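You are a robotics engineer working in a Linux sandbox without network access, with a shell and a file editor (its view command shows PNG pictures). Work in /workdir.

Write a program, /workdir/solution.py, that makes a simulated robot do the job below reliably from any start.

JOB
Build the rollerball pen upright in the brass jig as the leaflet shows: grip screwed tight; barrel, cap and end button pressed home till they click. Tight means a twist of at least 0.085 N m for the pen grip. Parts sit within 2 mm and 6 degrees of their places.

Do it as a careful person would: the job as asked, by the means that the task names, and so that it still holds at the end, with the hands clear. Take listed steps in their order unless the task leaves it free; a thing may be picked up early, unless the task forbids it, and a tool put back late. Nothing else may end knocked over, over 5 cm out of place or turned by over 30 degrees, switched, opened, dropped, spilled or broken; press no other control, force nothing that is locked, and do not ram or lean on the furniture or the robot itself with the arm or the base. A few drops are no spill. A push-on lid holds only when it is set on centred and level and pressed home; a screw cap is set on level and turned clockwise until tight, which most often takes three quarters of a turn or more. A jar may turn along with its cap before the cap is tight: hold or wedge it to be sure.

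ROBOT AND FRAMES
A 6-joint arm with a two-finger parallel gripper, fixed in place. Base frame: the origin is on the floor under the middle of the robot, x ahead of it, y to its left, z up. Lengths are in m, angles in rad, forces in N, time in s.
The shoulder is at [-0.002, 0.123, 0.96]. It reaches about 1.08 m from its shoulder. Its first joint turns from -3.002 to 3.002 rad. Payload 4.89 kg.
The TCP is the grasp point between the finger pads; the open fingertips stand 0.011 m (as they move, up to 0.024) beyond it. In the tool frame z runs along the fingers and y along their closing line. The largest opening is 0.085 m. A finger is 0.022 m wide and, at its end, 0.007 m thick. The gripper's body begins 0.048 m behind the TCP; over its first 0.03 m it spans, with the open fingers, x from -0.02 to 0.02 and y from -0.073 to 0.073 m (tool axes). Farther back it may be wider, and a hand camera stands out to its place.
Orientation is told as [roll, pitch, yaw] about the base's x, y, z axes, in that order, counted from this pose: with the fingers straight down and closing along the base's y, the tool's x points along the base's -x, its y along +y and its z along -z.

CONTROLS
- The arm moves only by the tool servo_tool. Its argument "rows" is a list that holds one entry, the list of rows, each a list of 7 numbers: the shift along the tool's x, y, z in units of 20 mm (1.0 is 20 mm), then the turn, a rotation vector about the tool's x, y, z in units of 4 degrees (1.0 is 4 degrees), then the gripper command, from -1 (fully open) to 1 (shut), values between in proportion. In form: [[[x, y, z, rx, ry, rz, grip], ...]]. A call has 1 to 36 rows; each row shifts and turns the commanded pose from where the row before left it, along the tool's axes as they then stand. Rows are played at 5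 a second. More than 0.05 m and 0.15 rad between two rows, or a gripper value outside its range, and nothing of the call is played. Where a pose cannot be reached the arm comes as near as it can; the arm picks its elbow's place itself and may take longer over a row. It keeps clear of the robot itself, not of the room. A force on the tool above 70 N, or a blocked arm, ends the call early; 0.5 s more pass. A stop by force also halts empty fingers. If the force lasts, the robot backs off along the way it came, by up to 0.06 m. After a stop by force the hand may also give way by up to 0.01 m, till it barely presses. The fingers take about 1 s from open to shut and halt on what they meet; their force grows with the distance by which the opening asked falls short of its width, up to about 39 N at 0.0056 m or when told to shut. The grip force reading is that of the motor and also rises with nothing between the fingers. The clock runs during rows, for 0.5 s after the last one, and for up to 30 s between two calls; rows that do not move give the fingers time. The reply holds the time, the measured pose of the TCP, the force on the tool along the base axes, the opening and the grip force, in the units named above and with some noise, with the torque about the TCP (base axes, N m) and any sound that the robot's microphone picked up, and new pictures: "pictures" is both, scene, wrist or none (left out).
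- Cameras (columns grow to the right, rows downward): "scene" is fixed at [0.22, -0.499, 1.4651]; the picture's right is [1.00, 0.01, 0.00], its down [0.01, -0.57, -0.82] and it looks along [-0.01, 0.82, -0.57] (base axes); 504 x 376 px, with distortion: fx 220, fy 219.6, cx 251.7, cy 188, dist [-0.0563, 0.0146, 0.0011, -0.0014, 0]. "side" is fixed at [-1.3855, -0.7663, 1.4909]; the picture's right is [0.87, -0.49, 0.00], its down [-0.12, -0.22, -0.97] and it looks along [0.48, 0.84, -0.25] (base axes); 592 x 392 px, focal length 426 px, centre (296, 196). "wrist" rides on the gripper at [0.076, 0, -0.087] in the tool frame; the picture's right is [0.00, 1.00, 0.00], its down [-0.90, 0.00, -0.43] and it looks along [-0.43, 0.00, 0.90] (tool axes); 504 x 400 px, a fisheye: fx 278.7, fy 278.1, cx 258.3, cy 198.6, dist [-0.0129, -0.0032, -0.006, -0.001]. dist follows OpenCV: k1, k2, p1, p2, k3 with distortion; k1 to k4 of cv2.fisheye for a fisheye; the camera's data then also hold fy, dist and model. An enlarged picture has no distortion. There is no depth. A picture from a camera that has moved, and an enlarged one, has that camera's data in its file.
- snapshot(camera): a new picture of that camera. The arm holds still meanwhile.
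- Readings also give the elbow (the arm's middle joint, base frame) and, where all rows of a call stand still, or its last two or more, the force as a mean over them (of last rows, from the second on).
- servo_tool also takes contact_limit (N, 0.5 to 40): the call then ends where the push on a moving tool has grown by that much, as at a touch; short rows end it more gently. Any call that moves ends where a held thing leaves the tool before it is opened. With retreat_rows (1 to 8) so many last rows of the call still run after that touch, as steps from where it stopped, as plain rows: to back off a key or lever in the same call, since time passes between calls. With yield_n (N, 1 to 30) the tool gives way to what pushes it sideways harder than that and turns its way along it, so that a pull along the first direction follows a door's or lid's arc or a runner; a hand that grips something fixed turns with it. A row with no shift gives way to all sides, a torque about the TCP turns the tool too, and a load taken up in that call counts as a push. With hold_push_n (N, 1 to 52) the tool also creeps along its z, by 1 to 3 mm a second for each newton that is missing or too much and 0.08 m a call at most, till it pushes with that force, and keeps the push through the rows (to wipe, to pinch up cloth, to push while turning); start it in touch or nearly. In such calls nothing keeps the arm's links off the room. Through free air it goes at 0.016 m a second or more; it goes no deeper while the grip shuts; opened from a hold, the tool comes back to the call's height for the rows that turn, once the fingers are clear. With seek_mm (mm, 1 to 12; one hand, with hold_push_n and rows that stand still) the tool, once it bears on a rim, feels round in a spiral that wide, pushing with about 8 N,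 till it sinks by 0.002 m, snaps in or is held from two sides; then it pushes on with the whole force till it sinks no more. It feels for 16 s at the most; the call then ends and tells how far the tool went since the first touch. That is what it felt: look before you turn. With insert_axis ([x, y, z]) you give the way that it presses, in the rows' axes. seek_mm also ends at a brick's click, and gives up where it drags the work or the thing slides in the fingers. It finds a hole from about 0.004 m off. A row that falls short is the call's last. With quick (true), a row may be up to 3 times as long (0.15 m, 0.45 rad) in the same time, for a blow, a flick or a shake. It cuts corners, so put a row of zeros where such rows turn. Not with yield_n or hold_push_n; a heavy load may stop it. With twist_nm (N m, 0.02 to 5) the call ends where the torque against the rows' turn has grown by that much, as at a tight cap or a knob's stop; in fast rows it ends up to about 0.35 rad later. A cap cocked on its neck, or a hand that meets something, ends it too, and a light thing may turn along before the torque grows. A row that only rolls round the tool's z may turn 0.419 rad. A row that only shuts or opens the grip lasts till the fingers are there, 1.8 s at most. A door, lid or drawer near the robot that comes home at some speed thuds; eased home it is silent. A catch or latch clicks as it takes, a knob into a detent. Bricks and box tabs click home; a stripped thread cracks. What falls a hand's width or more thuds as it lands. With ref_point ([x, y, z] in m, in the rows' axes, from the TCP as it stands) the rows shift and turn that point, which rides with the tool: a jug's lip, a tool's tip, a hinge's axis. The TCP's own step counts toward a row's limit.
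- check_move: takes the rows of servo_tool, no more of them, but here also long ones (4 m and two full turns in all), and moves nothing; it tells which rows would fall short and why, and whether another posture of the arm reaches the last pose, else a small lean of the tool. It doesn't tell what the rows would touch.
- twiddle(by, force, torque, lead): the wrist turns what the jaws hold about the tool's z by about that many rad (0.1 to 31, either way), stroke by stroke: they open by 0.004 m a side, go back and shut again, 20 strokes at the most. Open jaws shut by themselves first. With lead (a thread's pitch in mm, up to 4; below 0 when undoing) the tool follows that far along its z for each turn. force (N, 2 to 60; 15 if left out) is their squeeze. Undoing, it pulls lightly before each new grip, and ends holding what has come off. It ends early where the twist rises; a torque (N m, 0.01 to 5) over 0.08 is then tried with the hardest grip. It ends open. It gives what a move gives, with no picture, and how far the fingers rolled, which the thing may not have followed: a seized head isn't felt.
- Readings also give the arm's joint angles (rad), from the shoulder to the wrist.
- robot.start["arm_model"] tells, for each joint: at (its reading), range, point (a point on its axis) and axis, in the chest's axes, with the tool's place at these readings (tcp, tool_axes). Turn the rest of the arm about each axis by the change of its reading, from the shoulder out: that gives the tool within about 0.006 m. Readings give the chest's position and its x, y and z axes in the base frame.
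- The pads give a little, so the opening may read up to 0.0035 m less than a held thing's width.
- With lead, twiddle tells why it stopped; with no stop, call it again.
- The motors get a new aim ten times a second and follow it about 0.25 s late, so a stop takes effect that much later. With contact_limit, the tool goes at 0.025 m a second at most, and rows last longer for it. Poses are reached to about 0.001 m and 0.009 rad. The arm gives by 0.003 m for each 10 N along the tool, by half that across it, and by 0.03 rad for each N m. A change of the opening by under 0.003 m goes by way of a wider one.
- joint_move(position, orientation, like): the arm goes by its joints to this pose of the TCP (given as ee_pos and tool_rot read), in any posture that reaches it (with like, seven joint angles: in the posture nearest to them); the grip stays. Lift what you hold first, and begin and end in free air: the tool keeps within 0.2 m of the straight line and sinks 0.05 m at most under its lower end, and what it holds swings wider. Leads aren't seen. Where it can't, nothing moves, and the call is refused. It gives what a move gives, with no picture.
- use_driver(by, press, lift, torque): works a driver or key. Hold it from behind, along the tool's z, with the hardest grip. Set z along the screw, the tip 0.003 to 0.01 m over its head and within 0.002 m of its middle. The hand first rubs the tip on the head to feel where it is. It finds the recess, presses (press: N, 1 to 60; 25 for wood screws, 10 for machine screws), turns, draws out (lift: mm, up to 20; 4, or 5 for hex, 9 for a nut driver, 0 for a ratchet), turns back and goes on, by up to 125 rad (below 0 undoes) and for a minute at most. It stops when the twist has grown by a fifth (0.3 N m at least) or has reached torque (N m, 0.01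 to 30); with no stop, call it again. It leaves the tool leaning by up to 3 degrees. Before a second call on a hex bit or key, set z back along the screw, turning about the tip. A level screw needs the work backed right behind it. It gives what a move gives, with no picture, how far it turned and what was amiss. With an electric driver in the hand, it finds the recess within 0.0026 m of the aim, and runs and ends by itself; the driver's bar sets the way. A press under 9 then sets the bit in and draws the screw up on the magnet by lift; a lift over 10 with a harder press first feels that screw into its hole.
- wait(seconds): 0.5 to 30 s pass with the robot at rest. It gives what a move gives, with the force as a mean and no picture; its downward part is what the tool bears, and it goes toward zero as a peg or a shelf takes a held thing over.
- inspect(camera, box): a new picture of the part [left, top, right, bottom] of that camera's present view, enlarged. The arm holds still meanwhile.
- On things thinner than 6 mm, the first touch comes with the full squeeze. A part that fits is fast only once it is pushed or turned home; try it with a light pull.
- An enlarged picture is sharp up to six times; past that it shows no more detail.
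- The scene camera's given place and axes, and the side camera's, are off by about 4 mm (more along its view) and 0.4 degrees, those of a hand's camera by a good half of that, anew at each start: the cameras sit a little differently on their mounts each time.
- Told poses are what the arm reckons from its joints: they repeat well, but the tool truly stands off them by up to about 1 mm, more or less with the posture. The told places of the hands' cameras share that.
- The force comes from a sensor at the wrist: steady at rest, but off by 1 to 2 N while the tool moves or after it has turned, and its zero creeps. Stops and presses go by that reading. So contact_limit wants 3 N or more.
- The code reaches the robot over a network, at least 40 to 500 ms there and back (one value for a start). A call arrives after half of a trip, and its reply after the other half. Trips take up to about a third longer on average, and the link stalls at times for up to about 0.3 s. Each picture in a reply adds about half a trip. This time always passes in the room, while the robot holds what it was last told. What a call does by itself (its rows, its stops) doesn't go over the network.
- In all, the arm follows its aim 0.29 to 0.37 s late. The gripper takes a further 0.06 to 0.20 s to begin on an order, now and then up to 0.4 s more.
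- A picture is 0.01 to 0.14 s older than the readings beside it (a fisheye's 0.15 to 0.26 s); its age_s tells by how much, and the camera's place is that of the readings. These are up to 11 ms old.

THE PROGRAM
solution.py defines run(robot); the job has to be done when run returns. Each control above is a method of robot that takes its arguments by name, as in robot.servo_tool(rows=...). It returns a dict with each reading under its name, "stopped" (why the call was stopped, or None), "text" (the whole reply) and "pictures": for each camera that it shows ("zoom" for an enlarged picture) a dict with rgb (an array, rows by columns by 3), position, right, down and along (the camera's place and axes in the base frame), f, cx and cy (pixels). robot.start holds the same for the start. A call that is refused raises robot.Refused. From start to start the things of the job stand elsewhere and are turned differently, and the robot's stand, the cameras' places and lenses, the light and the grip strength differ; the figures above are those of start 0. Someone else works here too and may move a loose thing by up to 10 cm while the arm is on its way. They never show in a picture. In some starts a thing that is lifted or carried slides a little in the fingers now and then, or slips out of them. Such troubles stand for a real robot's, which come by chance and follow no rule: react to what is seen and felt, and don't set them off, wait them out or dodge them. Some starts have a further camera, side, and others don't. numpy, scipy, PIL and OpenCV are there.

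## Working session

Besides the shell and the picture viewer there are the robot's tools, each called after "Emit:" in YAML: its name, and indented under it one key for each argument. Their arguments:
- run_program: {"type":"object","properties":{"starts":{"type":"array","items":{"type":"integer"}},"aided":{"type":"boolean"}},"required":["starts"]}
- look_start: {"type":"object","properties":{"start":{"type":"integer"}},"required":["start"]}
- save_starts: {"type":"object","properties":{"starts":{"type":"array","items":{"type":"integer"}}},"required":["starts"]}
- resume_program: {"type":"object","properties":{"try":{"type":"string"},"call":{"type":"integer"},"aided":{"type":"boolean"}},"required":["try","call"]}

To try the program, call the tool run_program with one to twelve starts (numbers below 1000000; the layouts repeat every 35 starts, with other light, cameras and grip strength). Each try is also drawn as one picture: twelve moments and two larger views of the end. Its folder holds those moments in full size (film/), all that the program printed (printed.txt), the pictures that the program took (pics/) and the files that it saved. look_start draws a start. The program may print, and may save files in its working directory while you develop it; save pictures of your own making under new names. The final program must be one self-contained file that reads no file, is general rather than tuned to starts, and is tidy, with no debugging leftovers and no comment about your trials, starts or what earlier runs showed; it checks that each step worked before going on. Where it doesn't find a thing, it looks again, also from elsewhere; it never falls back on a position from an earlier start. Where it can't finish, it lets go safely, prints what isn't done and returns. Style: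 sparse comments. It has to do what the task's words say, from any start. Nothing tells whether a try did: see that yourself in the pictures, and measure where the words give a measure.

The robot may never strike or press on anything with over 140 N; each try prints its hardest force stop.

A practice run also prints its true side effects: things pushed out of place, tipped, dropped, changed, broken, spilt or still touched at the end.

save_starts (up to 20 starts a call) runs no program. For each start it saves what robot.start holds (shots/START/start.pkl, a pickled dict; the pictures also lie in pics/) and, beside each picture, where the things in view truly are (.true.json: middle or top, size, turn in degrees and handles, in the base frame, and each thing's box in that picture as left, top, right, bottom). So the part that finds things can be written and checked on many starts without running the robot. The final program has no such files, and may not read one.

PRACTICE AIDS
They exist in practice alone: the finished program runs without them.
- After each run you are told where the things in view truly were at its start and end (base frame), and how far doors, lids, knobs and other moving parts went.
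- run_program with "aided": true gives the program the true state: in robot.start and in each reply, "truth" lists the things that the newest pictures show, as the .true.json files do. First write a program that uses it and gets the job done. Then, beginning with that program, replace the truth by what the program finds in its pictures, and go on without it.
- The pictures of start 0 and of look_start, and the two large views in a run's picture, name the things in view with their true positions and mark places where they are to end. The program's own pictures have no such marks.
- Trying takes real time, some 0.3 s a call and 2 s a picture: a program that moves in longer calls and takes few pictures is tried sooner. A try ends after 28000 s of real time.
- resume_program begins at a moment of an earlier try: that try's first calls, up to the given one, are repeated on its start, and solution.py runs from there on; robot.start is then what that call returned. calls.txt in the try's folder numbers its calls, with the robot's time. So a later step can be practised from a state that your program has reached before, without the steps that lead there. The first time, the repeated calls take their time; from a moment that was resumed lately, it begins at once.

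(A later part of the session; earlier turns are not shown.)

View /workdir/tmp/m1.png

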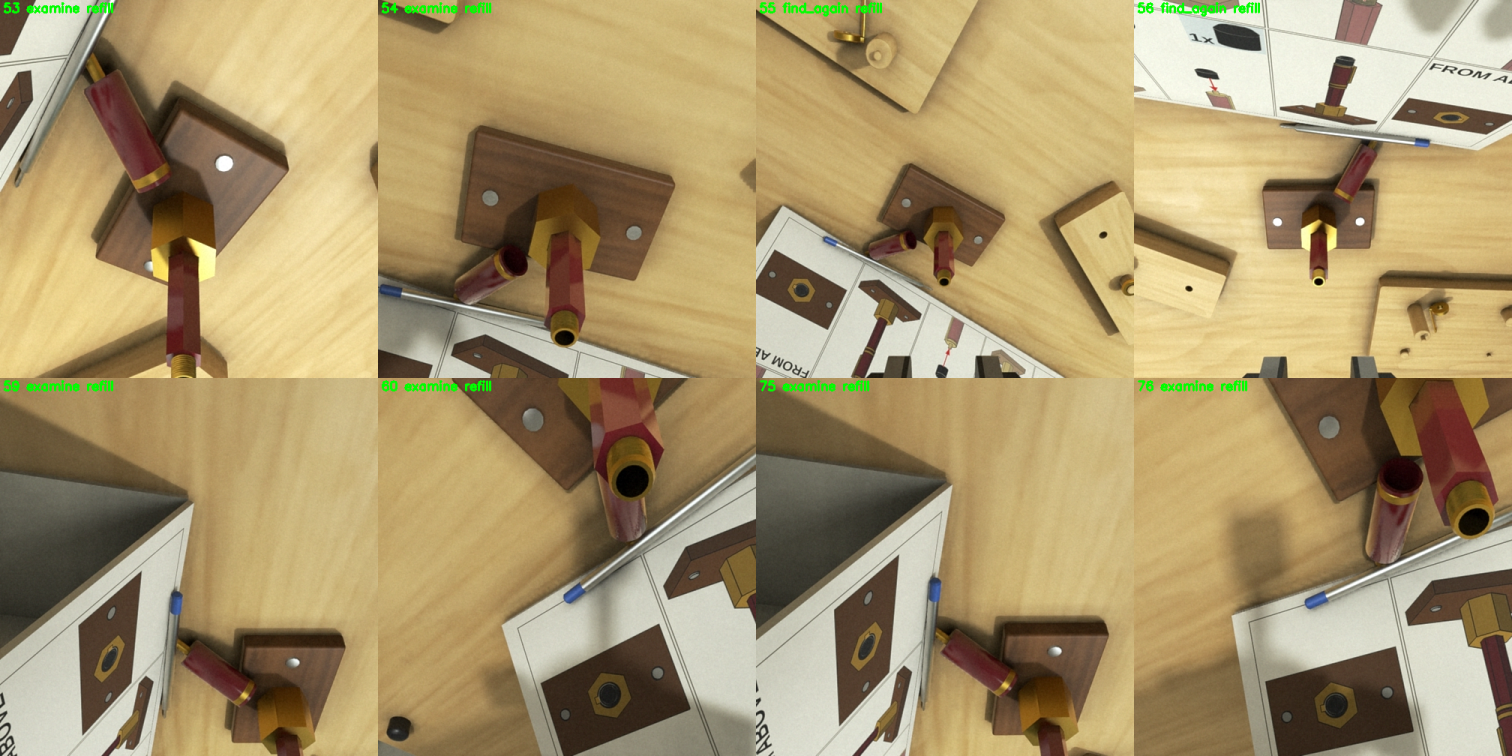

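```bash
cd /workdir; wc -l src/*.py; cat src/a_geometry.py src/b_shapes.py src/c_models.py
```

```text
   88 src/a_geometry.py
  151 src/b_shapes.py
  146 src/c_models.py
  259 src/d_vision.py
  208 src/e_finding.py
  192 src/f_arm.py
  280 src/g_bench.py
  194 src/h_grasps.py
  390 src/i_job.py
 1908 total
"""Builds the rollerball pen in the brass jig, guided by the wrist camera and the force sensor."""
import collections
import contextlib
import functools
import itertools

import cv2
import numpy as np
from scipy import ndimage
from scipy.spatial import ConvexHull
from scipy.spatial.transform import Rotation

MM = 0.001
X, Y, UP = np.eye(3)
DOWNWARD = np.diag([-1.0, 1.0, -1.0])


# ---------------------------------------------------------------- geometry

def unit(v):
    return v / np.maximum(np.linalg.norm(v, axis=-1, keepdims=True), 1e-12)


def wrap(angle, period=2 * np.pi):
    return (angle + period / 2) % period - period / 2


def turn(vector):
    return cv2.Rodrigues(np.asarray(vector, float))[0]


def turn_vector(matrix):
    return Rotation.from_matrix(matrix).as_rotvec()


def bearing(v):
    return np.arctan2(v[1], v[0])


def level(angle):
    return np.array([np.cos(angle), np.sin(angle), 0.0])


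def swing(a, b):
    """Rotation vector of the least turn that takes direction a to b."""
    axis = np.cross(a, b)
    return unit(axis) * np.arctan2(np.linalg.norm(axis), a @ b)


class Pose:
    def __init__(self, p=(0, 0, 0), R=np.eye(3)):
        self.p, self.R = np.array(p, float), np.array(R, float)

    def __matmul__(self, other):
        return Pose(self.p + self.R @ other.p, self.R @ other.R)

    def __call__(self, points):
        return np.asarray(points) @ self.R.T + self.p

    def inverse(self):
        return Pose(-self.p @ self.R, self.R.T)

    def local(self, points):
        return (np.asarray(points) - self.p) @ self.R

    def shifted(self, by):
        return Pose(self.p + by, self.R)

    @property
    def axis(self):
        return self.R[:, 2]

    @property
    def yaw(self):
        return bearing(self.R[:, 0])


def angle_between(a, b):
    return np.linalg.norm(turn_vector(a.R @ b.R.T))


def upright(p, yaw=0.0):
    return Pose(p, turn(UP * yaw))


def hand_turn(heading, lean=0.0):
    """Fingers down and leaning towards the heading; the camera trails behind."""
    return turn(UP * heading) @ turn(-Y * lean) @ DOWNWARD


# ---------------------------------------------------------------- shapes (given in mm)

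WOOD, BRASS, RED, BLACK, WALNUT, WHITE, STEEL, BLUE = range(8)


def hexagon(across_flats):
    return across_flats / np.sqrt(3) * np.array([level(a)[:2] for a in np.radians(30 + 60 * np.arange(6))])


def rectangle(x0, x1, y0, y1):
    return np.array([[x0, y0], [x1, y0], [x1, y1], [x0, y1]], float)


def ring_of(count):
    a = 2 * np.pi * np.arange(count) / count
    return np.c_[np.cos(a), np.sin(a), np.zeros(count)]


def midpoints(count):
    return (np.arange(max(1, int(count))) + 0.5) / max(1, int(count))


def table(count, *columns):
    return np.column_stack([np.broadcast_to(c, (count, np.shape(c)[-1] if np.ndim(c) else 1)) for c in columns])


class Shape:
    """A rigid thing: the edges and skin that a camera sees, and the room that it takes."""

    def __init__(self, pitch=1.0):
        self.pitch = pitch
        self.edges = np.zeros((0, 10))   # point, tangent, outward, colour
        self.flanks = np.zeros((0, 7))   # centre of a circle, radius, radial and axial normal, colour
        self.skin = np.zeros((0, 8))     # point, normal, area, colour
        self.pieces = []                 # corners, bounding planes and colour of each convex piece

    def edge(self, a, b, outward, colour):
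        k = midpoints(np.linalg.norm(b - a) / self.pitch + 1)[:, None]
        self.edges = np.r_[self.edges, table(len(k), (a + k * (b - a)) * MM, unit(b - a), outward, colour)]

    def cover(self, points, normals, area, colour):
        share = area * MM ** 2 / len(points)
        self.skin = np.r_[self.skin, table(len(points), points * MM, normals, share, colour)]

    def patch(self, a, b, c, colour):
        """Skin on the parallelogram with the corner a and its neighbours b and c."""
        s, t = (midpoints(np.linalg.norm(q - a) / self.pitch / 3 + 1) for q in (b, c))
        normal = np.cross(b - a, c - a)
        self.cover(np.array([a + i * (b - a) + j * (c - a) for i in s for j in t]),
                   unit(normal), np.linalg.norm(normal), colour)

    def piece(self, corners, colour):
        planes = np.unique(ConvexHull(corners * MM).equations.round(7), axis=0)
        self.pieces.append((corners * MM, planes, colour))

    def prism(self, corners, z0, z1, colour, hole=None):
        low, high = (np.c_[corners, np.full(len(corners), z)] for z in (z0, z1))
        self.piece(np.r_[low, high], colour)
        outward = unit(np.cross(np.roll(low, -1, 0) - low, UP))
        for i, j in zip(range(len(low)), np.roll(range(len(low)), -1)):
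            self.patch(low[i], low[j], high[i], colour)
            self.edge(high[i], high[j], outward[i] + UP * (colour != WOOD), colour)
            if colour != WOOD:
                self.edge(low[i], low[j], outward[i] - UP, colour)
                self.edge(low[j], high[j], outward[i] + outward[j], colour)
            if hole:
                a, b = (high[k] * [hole, hole, 1] for k in (i, j))
                self.edge(a, b, UP - outward[i], colour)
                self.patch(a, high[i], b, colour)
        if len(corners) == 4:
            self.patch(high[0], high[1], high[3], colour)
            self.patch(low[0], low[3], low[1], colour)
        return self

    def lathe(self, colour, *profile, at=(0, 0)):
        """A turned piece; the profile's points (radius, height) run outwards, up and inwards."""
        at, profile = np.r_[at, 0], np.array(profile, float)
        normals = unit(np.diff(profile, axis=0))[:, ::-1] * [1, -1]
        for (r0, z0), (r1, z1), (nr, nz) in zip(profile, profile[1:], normals):
            length = np.hypot(r1 - r0, z1 - z0)
            steps = midpoints(length / self.pitch / 3 + 1)
            for k in steps:
                r = r0 + k * (r1 - r0)
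                c = ring_of(max(8, int(2 * r / self.pitch)))
                self.cover(at + r * c + UP * (z0 + k * (z1 - z0)), nr * c + nz * UP,
                           2 * np.pi * r * length / len(steps), colour)
            if z1 > z0:
                k = midpoints(length / self.pitch + 1)[:, None]
                circles = np.c_[at + UP * (z0 + k * (z1 - z0)), r0 + k * (r1 - r0)] * MM
                self.flanks = np.r_[self.flanks, table(len(k), circles, [nr, nz], colour)]
                self.piece(at + np.r_[r0 * ring_of(16) + UP * z0, r1 * ring_of(16) + UP * z1], colour)
        before = np.r_[[normals[0][::-1] * [1, -1]], normals]
        after = np.r_[normals, [normals[-1][::-1] * [-1, 1]]]
        for (r, z), a, b in zip(profile, before, after):
            if r > 1 and a @ b < 0.8:
                c = ring_of(int(2 * np.pi * r / self.pitch) + 6)
                rim = table(len(c), (at + r * c + UP * z) * MM, np.cross(UP, c), (a + b)[0] * c + (a + b)[1] * UP, colour)
                self.edges = np.r_[self.edges, rim]
        return self

    def skirt(self, *strips):
        """Bare table around the thing, as strips (x0, x1, y0, y1)."""
        for strip in strips:
            a, b, _, c = np.c_[rectangle(*strip), np.zeros(4)]
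            self.patch(a, b, c, WOOD)
        return self

    @property
    def slab(self):
        """Only the lowest piece."""
        shape = Shape()
        shape.pieces = self.pieces[:1]
        return shape

    @property
    def corners(self):
        return np.concatenate([piece[0] for piece in self.pieces])

    def gap(self, points):
        """Roughly how near the points come to this shape."""
        return min((points @ planes[:, :3].T + planes[:, 3]).max(1).min() for _, planes, _ in self.pieces)

    def hides(self, eye, points):
        """Which of the points lie behind this shape, seen from the eye (all in its own frame)."""
        hidden = np.zeros(len(points), bool)
        for _, planes, _ in self.pieces:
            room = -planes[:, 3] - 0.1 * MM - planes[:, :3] @ eye
            rate = (points - eye) @ planes[:, :3].T
            t = room / np.where(np.abs(rate) < 1e-12, 1e-12, rate)
            hidden |= np.where(rate < 0, t, 0).max(1) < np.where(rate < 0, 1, t).min(1).clip(max=1)
        return hidden

    def outline(self, eye):
        """The visible edge points, the outward direction across each edge, and the colour within."""
        points, colours = self.edges[:, :3], self.edges[:, 9]
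        across = unit(np.cross(self.edges[:, 3:6], points - eye))
        across *= np.where(np.sum(across * self.edges[:, 6:9], 1) < 0, -1, 1)[:, None]
        centres, (r, nr, nz, colour) = self.flanks[:, :3], self.flanks[:, 3:].T
        to_eye = eye - centres
        cos = (nr * r - nz * to_eye[:, 2]) / (nr * np.hypot(to_eye[:, 0], to_eye[:, 1]) + 1e-12)
        seen = np.abs(cos) < 0.98
        for side in (-1, 1):
            a = np.arctan2(to_eye[:, 1], to_eye[:, 0]) + side * np.arccos(cos.clip(-1, 1))
            radial = np.c_[np.cos(a), np.sin(a), 0 * a]
            points = np.r_[points, (centres + r[:, None] * radial)[seen]]
            across = np.r_[across, (nr[:, None] * radial + nz[:, None] * UP)[seen]]
            colours = np.r_[colours, colour[seen]]
        seen = ~self.hides(eye, points)
        return points[seen], across[seen], colours[seen].astype(int)


def make_jig(pitch):
    shape = Shape(pitch).prism(rectangle(-50, 50, -30, 30), 0, 12, WALNUT)
    shape.skin = shape.skin[np.hypot(shape.skin[:, 0], shape.skin[:, 1]) > 17 * MM]
    return shape.prism(hexagon(30), 12, 44, BRASS, hole=14.35 / 30)


def make_block(pitch):
    shape = Shape(pitch).prism(rectangle(-90, 90, -30, 30), 0, 26, WOOD)
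    return shape.lathe(STEEL, (7, 26), (7, 38), (5, 38), (5, 43.5), (0, 44))


def make_board(pitch):
    shape = Shape(pitch).prism(rectangle(-90, 90, -60, 60), 0, 18, WOOD)
    for at, r, top in (((50, -32), 2.5, 23), ((-50, -32), 4.8, 24), ((50, 32), 6.1, 35)):
        shape.lathe(STEEL, (r, 18), (r, top), (0, top), at=at)
    return shape.lathe(STEEL, (7.7, 18), (7.7, 60), (2.3, 60), (2.3, 69), (0, 69), at=(-50, 32))


def make_leaflet(pitch):
    shape = Shape(pitch)
    a, b, c, d = (np.array([x, y, z], float) for y, z in ((-96, 0), (55, 265)) for x in (-210, 210))
    shape.patch(a, b, c, WHITE)
    for start, end, outward in ((a, b, a - c), (c, d, c - a), (a, c, -X), (b, d, X)):
        shape.edge(start, end, outward, WHITE)
    slope = np.linspace(a, c, 15)[:, 1:]
    for front, back in zip(slope, slope[1:]):
        shape.piece(np.array([(x, *q) for x in (-210, 210) for q in (front, back, (96, front[1]))]), WHITE)
    return shape


def make_wall():
    """The room behind the leaflet's stand, and the row to its left where other things stand."""
    shape = Shape()
    for x, y, top in (((-1500, 1500), (130, 900), 2000), ((-700, -360), (-96, 130), 270)):
        shape.piece(np.array(list(itertools.product(x, y, (0, top)))), WHITE)
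    return shape


def make_barrel(pitch):
    shape = Shape(pitch).prism(hexagon(14), 0, 88, RED)
    return shape.lathe(BRASS, (5.1, 88), (5.1, 97.7), (3.55, 98))


def make_refill(pitch):
    shape = Shape(pitch).lathe(BLUE, (0, 0), (3, 0), (3, 11))
    shape.skin[:, 6] *= 6    # steel takes the table's colour, so the blue plug has to count for more
    return shape.lathe(STEEL, (3, 11), (3, 108), (1.2, 111), (1.2, 120.2), (0.4, 123))


def make_ring(pitch):
    return Shape(pitch).lathe(BRASS, (5.5, 0), (8.7, 0), (8.7, 3.8), (5.5, 4))


def make_grip(pitch):
    shape = Shape(pitch).lathe(BLACK, (5.3, 0), (6.85, 0), (6.5, 10), (6.62, 21))
    return shape.lathe(BRASS, (6.62, 21), (3, 30), (1.7, 30))


def make_cap(pitch):
    shape = Shape(pitch).lathe(RED, (7.2, 0), (8.7, 0), (8.7, 1.3)).lathe(BRASS, (8.8, 1.3), (8.8, 5))
    return shape.lathe(RED, (8.7, 5), (8.7, 45.7), (2.45, 46)).lathe(BRASS, (2.45, 46), (2.45, 56.7), (0, 57))


def make_clip(pitch):
    shape = Shape(pitch).lathe(BRASS, (2.8, 0), (8.7, 0.1), (8.7, 3.9), (2.8, 4))
    return shape.prism(rectangle(9.8, 10.9, -2.45, 2.45), -34, 3.5, BRASS)


def make_button(pitch):
    return Shape(pitch).lathe(BLACK, (2.6, 0), (7.95, 0), (7.95, 10.6), (7.1, 12.4), (4.5, 13.6), (0, 14))


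def tip_length(opening):
    """How far the fingertips stand beyond the TCP."""
    return np.sqrt((57.1 * MM) ** 2 - (opening / 2 - 4.9 * MM) ** 2) - 32 * MM


def finger_boxes(opening):
    """Pad, back and knuckle of one finger: half width, y range, z range (mm)."""
    y, z = opening / 2 / MM, tip_length(opening) / MM
    return [(11, y, y + 7.5, z - 38, z), (7.5, y + 7, y + 14, z - 38, z - 6), (14.5, y + 2, y + 31, z - 52, z - 37)]


@functools.cache
def fingers(opening_mm):
    shape = Shape()
    for x, y0, y1, z0, z1 in finger_boxes(opening_mm * MM):
        for side in (-1, 1):
            shape.piece(np.array(list(itertools.product((-x, x), (side * y0, side * y1), (z0, z1)))), WHITE)
    return shape


def hand_shape(opening):
    return fingers(round(opening / MM * 2) / 2)


def attitudes(tilts, yaws, rolls=(0,)):
    """Rotations for all combinations of these angles (degrees)."""
    angles = list(itertools.product(np.arange(yaws) * 360 / yaws, tilts, rolls))
    return Rotation.from_euler("ZYZ", angles, degrees=True).as_matrix()


class Part:
    """A part of the pen. Heights on the part count from its foot, heights on the pen from the table (mm)."""

    def __init__(self, name, make, colours, mark, rests, zone, clear, base, mouth, seat, click=0, slots=(), period=0.0):
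        self.name, self.shape, self.rough = name, make(0.6), make(1.2)
        self.colours, self.mark = colours, UP * mark * MM      # its most telling colours, and where they are
        self.rests = rests                                     # the ways in which it can lie or stand
        self.zone = np.array(zone) * MM                        # where it is gripped
        self.clear = np.array(clear) * MM                      # how low the pads may reach: at worst, and at best
        self.base = base                                       # the part that it goes on
        self.mouth, self.seat = mouth * MM, seat * MM          # where its foot enters, and where it ends
        self.click = click                                     # a push (N) that clicks it home
        self.slots = np.array(slots).reshape(-1, 3) * MM       # its places on the parts block
        self.period = period                                   # of its flats; 0 if it is round
        self.length = self.shape.corners[:, 2].max()
        self.girth = np.ptp(self.shape.corners, axis=0).min()
        self.middle, self.slender = UP * self.length / 2, self.length > 0.06


STANDING, HEADLONG, LYING = attitudes([0], 1), attitudes([180], 1), attitudes([90], 36)
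LEANING, PROPPED = attitudes([30, 50, 70], 24, range(0, 360, 45)), attitudes([68, 80, 100, 112], 90)
HOLES = [(-60, 0, 6), (60, 0, 6)]
BARREL = Part("barrel", make_barrel, [RED], 44, [attitudes([0], 1, range(0, 60, 10)), attitudes([90], 72), PROPPED],
              zone=(50, 88), clear=(38, 50), base=None, mouth=44, seat=12, click=22, slots=HOLES, period=np.pi / 3)
REFILL = Part("refill", make_refill, [BLUE], 6, [STANDING, attitudes([90], 180), PROPPED],
              zone=(70, 108), clear=(60, 96), base=BARREL, mouth=110, seat=16, slots=HOLES)
RING = Part("trim ring", make_ring, [BRASS], 2, [STANDING],
            zone=(0, 4), clear=(-4, -2), base=BARREL, mouth=110, seat=100, slots=(0, 0, 38))
GRIP = Part("grip", make_grip, [BLACK, BRASS], 13, [STANDING, LYING],
            zone=(0, 21), clear=(-1, 3), base=BARREL, mouth=110, seat=104)
CAP = Part("cap", make_cap, [RED], 23, [STANDING, LYING, PROPPED],
           zone=(8, 45), clear=(3, 12), base=GRIP, mouth=126, seat=104, click=20)
CLIP = Part("clip", make_clip, [BRASS], 2, [attitudes([88], 24, (-67.5, 0, 67.5)), attitudes([180], 24), LEANING],
            zone=(0, 4), clear=(-8, -3), base=CAP, mouth=161, seat=150, period=np.pi / 2)
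BUTTON = Part("end button", make_button, [BLACK], 7, [STANDING, HEADLONG, LYING],
              zone=(0, 10.6), clear=(-3.5, 2), base=CAP, mouth=161, seat=154, click=16)
PARTS = (BARREL, REFILL, RING, GRIP, CAP, CLIP, BUTTON)

JIG, BLOCK, BOARD, LEAFLET, WALL = make_jig(1.0), make_block(1.5), make_board(1.5), make_leaflet(5), make_wall()
SLABS = (JIG, BOARD, BLOCK)
ROUGH_JIG = make_jig(3).skirt((-65, 65, -45, -33), (-65, 65, 33, 45), (-65, -53, -30, 30), (53, 65, -30, 30))
ROUGH_LEAFLET = make_leaflet(12).skirt((-230, 230, -130, -100), (-270, -215, -100, -40), (215, 270, -100, -40))
```

```bash
cd /workdir; cat src/d_vision.py
```

```text
# ---------------------------------------------------------------- seeing

WOOD_RGB = np.array([205.0, 175.0, 115.0])
ROUNDS = (1.0, 0.7, 0.5, 0.35, 0.25, 0.15)
SCANT = 15                    # so few points of an outline tell little
FULL, LOG_STEP = 100, 1e-4    # evidence and log brightness are stored as whole numbers


def blur(image, sigma):
    return cv2.GaussianBlur(np.float32(image), (0, 0), sigma)


def presence(evidence, colours):
    """A picture (0 to 1) of where one of the colours is."""
    return evidence[colours].max(0).clip(min=0) / np.float32(FULL)


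class Eye:
    """The wrist camera: its told mount, the error of that mount, and its colour cast."""

    def __init__(self, picture, hand):
        self.centre, self.focal = np.array([picture["cx"], picture["cy"]]), picture["f"]
        self.size = np.array(picture["rgb"].shape[1::-1])
        self.mount = hand.inverse() @ camera_pose(picture)
        self.error = np.zeros(6)
        self.gain = np.ones(3)

    def box(self, hand, point, radius):
        """The part of the fisheye picture that shows a ball about the point."""
        q = (hand @ self.mount).local(point)
        middle = self.centre + self.focal * np.arctan2(np.hypot(q[0], q[1]), q[2]) * unit(q[:2])
        half = np.clip(self.focal * radius / np.linalg.norm(q), self.size[0] / 12, self.size[1] / 2)
        middle = middle.clip(half, self.size - half)
        return [*(middle - half), *(middle + half)]

    def balance(self, views):
        """Takes the colour cast from the wood in views that show mostly the table."""
        pixels = np.concatenate([blur(view.rgb, 0.8)[::3, ::3].reshape(-1, 3) for view in views]) + 1
        gains = WOOD_RGB / WOOD_RGB[1] * pixels[:, 1:2] / pixels
        wood = np.all(np.abs(np.log(gains)) < [0.13, 1, 0.2], 1) & (pixels[:, 0] > 90) & (pixels[:, 0] < 248)
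        if wood.mean() > 0.02:
            self.gain = np.median(gains[wood & (pixels[:, 0] >= np.percentile(pixels[wood, 0], 40))], 0)
        for view in views:
            view.classify()


def camera_pose(picture):
    u, _, v = np.linalg.svd(np.c_[picture["right"], picture["down"], picture["along"]])
    return Pose(picture["position"], u @ v)


class View:
    """An enlarged picture, with the evidence that each pixel gives for or against each colour."""

    def __init__(self, picture, hand, opening, eye):
        self.hand, self.opening, self.eye = hand, opening, eye
        self.mount = hand.inverse() @ camera_pose(picture)
        self.focal, self.centre = picture["f"], np.array([picture["cx"], picture["cy"]])
        self.rgb = picture["rgb"]
        self.size = np.array(self.rgb.shape[1::-1])
        self.classify()

    def classify(self):
        raw = blur(self.rgb, 0.8)
        balanced = raw * np.float32(self.eye.gain)
        restored, burnt = balanced.copy(), (raw > 250) & (raw[..., 2:] < 0.85 * raw[..., 1:2])
        for k in (1, 0):    # a warm colour that is burnt out is taken to be at least as warm as wood
            like_wood = restored[..., k + 1] * WOOD_RGB[k] / WOOD_RGB[k + 1]
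            restored[..., k] = np.maximum(restored[..., k], like_wood * burnt[..., k])
        exposure = 210 / max(np.percentile(restored[::4, ::4, 0], 85), 60.0)
        self.logs = np.uint16(np.log(balanced * exposure + 10).clip(max=6.5) / LOG_STEP)
        r, g, b = cv2.split(np.float32(np.log(restored * exposure + 10)))
        light, red, yellow = r - np.log(220), r - g, g - b
        margins = np.empty((8, *r.shape), np.float32)
        margins[BRASS] = (yellow - 0.8 * red - 0.40) / 0.08
        margins[RED] = np.minimum(np.interp(red - yellow, (-0.17, -0.08, 0.1, 0.22), (-1, 0.3, 0.4, 1)), (red - 0.23) / 0.06)
        margins[WALNUT] = np.minimum((red - 0.55 * yellow - 0.06) / 0.04, (0.16 - red + yellow) / 0.08)
        grey = np.minimum((-0.1 - light).clip(min=0) / 0.3, (0.26 - red - yellow) / 0.1)
        margins[BLACK] = np.maximum(np.min([(-1.0 - light) / 0.25, (0.29 - red) / 0.06, (0.56 - yellow) / 0.08], 0), grey)
        margins[WHITE] = np.minimum((light + 0.7) / 0.1, (0.34 - red - yellow) / 0.1)
        margins[BLUE] = np.minimum((-0.04 - red - yellow) / 0.15, np.minimum(b - 4.2, -0.3 - light) / 0.2)
        margins[WOOD] = -np.max(margins[[BRASS, RED, WALNUT, BLACK, WHITE]], 0)
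        shade = cv2.morphologyEx(light, cv2.MORPH_BLACKHAT, np.ones((81, 81), np.uint8))
        margins[STEEL] = np.minimum((shade - 0.12) / 0.1, np.minimum(-margins[BRASS], (0.16 - red + yellow) / 0.08))
        glare = (raw[..., :2].min(2) > 248) | ((light > -0.15) & (red + yellow < 0.2))
        mirroring = glare | (light < -1.6)
        margins[BRASS][mirroring] = margins[BRASS][mirroring].clip(min=0)
        self.evidence = np.int8(margins.clip(-1, 1) * FULL)

    @property
    def camera(self):
        return self.hand @ Pose(self.mount.p + self.eye.error[:3], turn(self.eye.error[3:]) @ self.mount.R)

    def project(self, points):
        q = self.camera.local(points)
        return q[..., :2] / q[..., 2:].clip(min=0.01) * self.focal + self.centre

    def ray(self, pixel):
        return unit(self.camera.R @ np.r_[(pixel - self.centre) / self.focal, 1])

    def holds(self, pixels, border=0):
        return np.all((pixels >= border) & (pixels <= self.size - 1 - border), -1)

    def scale(self, point):
        """Pixels to a metre at the point."""
        return self.focal / max(0.05, self.camera.local(point)[2])

    def sample(self, maps, colours, pixels):
        u, v = np.moveaxis(pixels.round().clip(0, self.size - 1).astype(int), -1, 0)
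        return maps[colours, v, u] / FULL * self.holds(pixels)

    def hidden(self, points, others):
        mask = np.zeros(len(points), bool)
        for shape, pose in [(hand_shape(self.opening), self.hand), *others]:
            mask |= shape.hides(pose.local(self.camera.p), pose.local(points))
        return mask

    def silhouette(self, solids, margin):
        """The pixels that convex solids cover, widened by so many pixels."""
        mask = np.zeros(self.size[::-1], np.uint8)
        for corners in solids:
            if self.camera.local(corners)[:, 2].min() > 0.02:
                hull = cv2.convexHull(self.project(corners).round().astype(np.int32))
                cv2.fillConvexPoly(mask, hull, 1)
                cv2.polylines(mask, [hull], True, 1, 2 * int(margin) + 1)
        return mask > 0

    def unexplained(self, others):
        """The evidence, without what the fingers and the other known things account for."""
        maps = self.evidence.copy()
        pieces = [(pose(corners), colour) for shape, pose in [(hand_shape(self.opening), self.hand), *others]
                  for corners, _, colour in shape.pieces]
        for colour, layers in ((WHITE, range(8)), (BRASS, [BRASS]), (RED, [RED]), (BLACK, [BLACK, BLUE]), (WALNUT, [RED])):
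            mask = self.silhouette([corners for corners, own in pieces if own == colour], 2)
            for layer in layers:
                own = maps[layer][mask]
                maps[layer][mask] = ((own - 0.4 * FULL) / 0.6).clip(min=-FULL) if colour == WALNUT else own.clip(max=0)
        return maps

    def flat(self, image, points):
        """The image at a raster of points, and which of them it shows."""
        pixels = self.project(points).astype(np.float32)
        return cv2.remap(image, pixels, None, cv2.INTER_LINEAR, borderMode=cv2.BORDER_REPLICATE), self.holds(pixels, 3)

    def edge_offsets(self, pixels, normals, colours, width):
        """For each outline point: how far along its normal the likeliest edge lies, and its weight."""
        steps = np.arange(-int(2.5 * width) - 4, int(2.5 * width) + 5)
        lines = (pixels[:, None] + steps[:, None] * normals[:, None]).astype(np.float32)
        along = (normals[:, None, ::-1] * [1.5, -1.5]).astype(np.float32)
        profile = np.mean([cv2.remap(self.logs, lines + k * along, None, cv2.INTER_LINEAR, borderMode=cv2.BORDER_REPLICATE)
                           for k in (-1, 0, 1)], 0) * LOG_STEP
        change = profile[:, 2:] - profile[:, :-2]
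        grey = change.mean(2)
        strength = (grey ** 2 + 6 * np.sum((change - grey[..., None]) ** 2, 2))[:, 1:-1]
        slope = np.linalg.norm(np.exp(profile[:, 2:]) - np.exp(profile[:, :-2]), axis=2)
        a, b, c = slope[:, :-2], slope[:, 1:-1], slope[:, 2:]
        offsets = steps[2:-2] + (0.5 * (a - c) / np.minimum(a - 2 * b + c, -1e-6)).clip(-0.5, 0.5)
        inside = self.sample(self.evidence, colours[:, None], lines[:, :-4])
        faint = np.where(np.isin(colours, (WOOD, STEEL)), 0.05, 0.12)[:, None]
        weights = (b > a) * (b >= c) * strength / (strength + faint ** 2) * (0.6 + 0.4 * inside)
        weights = weights * np.exp(-0.5 * (offsets / width) ** 2) * ((colours != WOOD)[:, None] | (grey[:, 1:-1] < 0))
        best = np.arange(len(pixels)), weights.argmax(1)
        return offsets[best], weights[best]


def agreement(shape, places, turns, views, maps, shown=itertools.repeat(1)):
    """For many poses: the area on which the views show the shape's colours, less the area on which they don't."""
    points = shape.skin[:, :3] @ turns.transpose(0, 2, 1) + places[:, None]
    score, area = np.zeros(len(places)), np.zeros(len(places))
    for view, evidence, mask in zip(views, maps, shown):
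        if view.holds(view.project(places), -np.abs(shape.skin[:, :3]).max() * view.scale(places[0])).any():
            sight = np.einsum("hi,hij->hj", unit(view.camera.p - places), turns)
            pixels = view.project(points)
            facing = (sight @ shape.skin[:, 3:6].T).clip(min=0) * (shape.skin[:, 6] * mask) * view.holds(pixels)
            score += np.sum(facing * view.sample(evidence, shape.skin[:, 7].astype(int), pixels), 1)
            area += facing.sum(1)
    return score, area


def in_sight(shape, pose, views, others):
    """For each view: which points of the skin are not covered."""
    points = pose(shape.skin[:, :3] + 0.6 * MM * shape.skin[:, 3:6])
    return [~view.hidden(points, [(shape, pose), *others]) for view in views]


def colour_share(shape, pose, views, maps, others=()):
    score, area = agreement(shape, pose.p[None], pose.R[None], views, maps, in_sight(shape, pose, views, others))
    return max(0, score[0] / (area[0] + 1e-9))


def spill(shape, pose, views, maps, colours):
    """How much of these colours lies just outside the shape's outline."""
    solids, bands = [pose(piece[0]) for piece in shape.pieces], [np.zeros(1)]
    for view, evidence in zip(views, maps):
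        inner, outer = (view.silhouette(solids, 1 + margin * view.scale(pose.p)) for margin in (0.6 * MM, 3 * MM))
        bands.append(presence(evidence[:, outer & ~inner], colours))
    return np.mean(np.concatenate(bands) > 0.6)


def climb(shape, pose, views, maps, spread, others=(), axes=np.eye(3), count=120):
    """Improves the colour agreement by random steps within the spread (3 shifts, 3 turns, along the axes)."""
    chance = np.random.default_rng(0)
    middle = shape.skin[:, :3].mean(0)
    for index, size in enumerate(ROUNDS):
        if index % 3 == 0:
            shown = in_sight(shape, pose, views, others)
        steps = chance.normal(size=(count, 6)) * spread * size * (chance.random((count, 6)) < 0.6)
        steps[0] = 0
        turns = Rotation.from_rotvec(steps[:, 3:] @ axes.T).as_matrix() @ pose.R
        places = pose(middle) + steps[:, :3] @ axes.T - turns @ middle
        score = agreement(shape, places, turns, views, maps, shown)[0]
        pose = Pose(places[score.argmax()], turns[score.argmax()])
    return pose, score.max()


def refine(shape, pose, views, spread, others=(), reach=1.5 * MM, axes=np.eye(3), prior=None, pivot=(0, 0, 0),
           calibrate=False):
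    """Fits the shape's outline to the edges in the views; gives the pose and the share of the outline found.

    The unknowns are the pose (within its spread), the error of the camera's mount and a widening of the outline.
    """
    prior, eye = prior or pose, views[0].eye
    spread = np.r_[spread, np.repeat([2 * MM, 0.004], 3) * calibrate, 0.15 * MM] + 1e-7
    support = 0.0
    for index, size in enumerate((1, 1, 0.7, 0.5, 0.35, 0.25, 0.15, 0, 0)):
        if index % 3 == 0:
            outlines = []
            for view in views:
                outline = shape.outline(pose.local(view.camera.p))
                seen = view.holds(view.project(pose(outline[0])), 3)
                seen[seen] = ~view.hidden(pose(outline[0][seen]), others)
                if seen.sum() > 5:
                    outlines.append((view, *(a[seen] for a in outline)))
            if not outlines:
                return pose, 0.0
        off = np.r_[(pose(pivot) - prior(pivot)) @ axes, turn_vector(pose.R @ prior.R.T) @ axes, eye.error * calibrate, 0]
        matrix, vector, found = np.diag(spread ** -2), -off / spread ** 2, []
        for view, points, across, colours in outlines:
            points, camera = pose(points), view.camera
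            pixels = view.project(points)
            normals = unit(view.project(points + 1e-4 * across @ pose.R.T) - pixels)
            scale = view.scale(points.mean(0))
            width = max(1.3, scale * max(0.25 * MM, reach * size))
            offsets, weights = view.edge_offsets(pixels, normals, colours, width)
            q = camera.local(points)
            pull = np.c_[normals, -np.sum(normals * q[:, :2], 1) / q[:, 2]] * view.focal / q[:, 2:] @ camera.R.T
            rows = np.c_[pull @ axes, np.cross(points - pose(pivot), pull) @ axes,
                         -pull @ view.hand.R, -np.cross(points - camera.p, pull) @ view.hand.R, np.full(len(q), scale)]
            trust = weights * min(1, 60 / len(points)) / width ** 2
            matrix, vector = matrix + rows.T @ (rows * trust[:, None]), vector + rows.T @ (trust * offsets)
            found.append(weights)
        step = np.linalg.solve(matrix, vector)
        R = turn(axes @ step[3:6]) @ pose.R
        pose = Pose(pose(pivot) + axes @ step[:3] - R @ pivot, R)
        eye.error = eye.error + step[6:12] * calibrate
        support = np.concatenate(found).sum() / (sum(map(len, found)) + SCANT)
    return pose, support
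```

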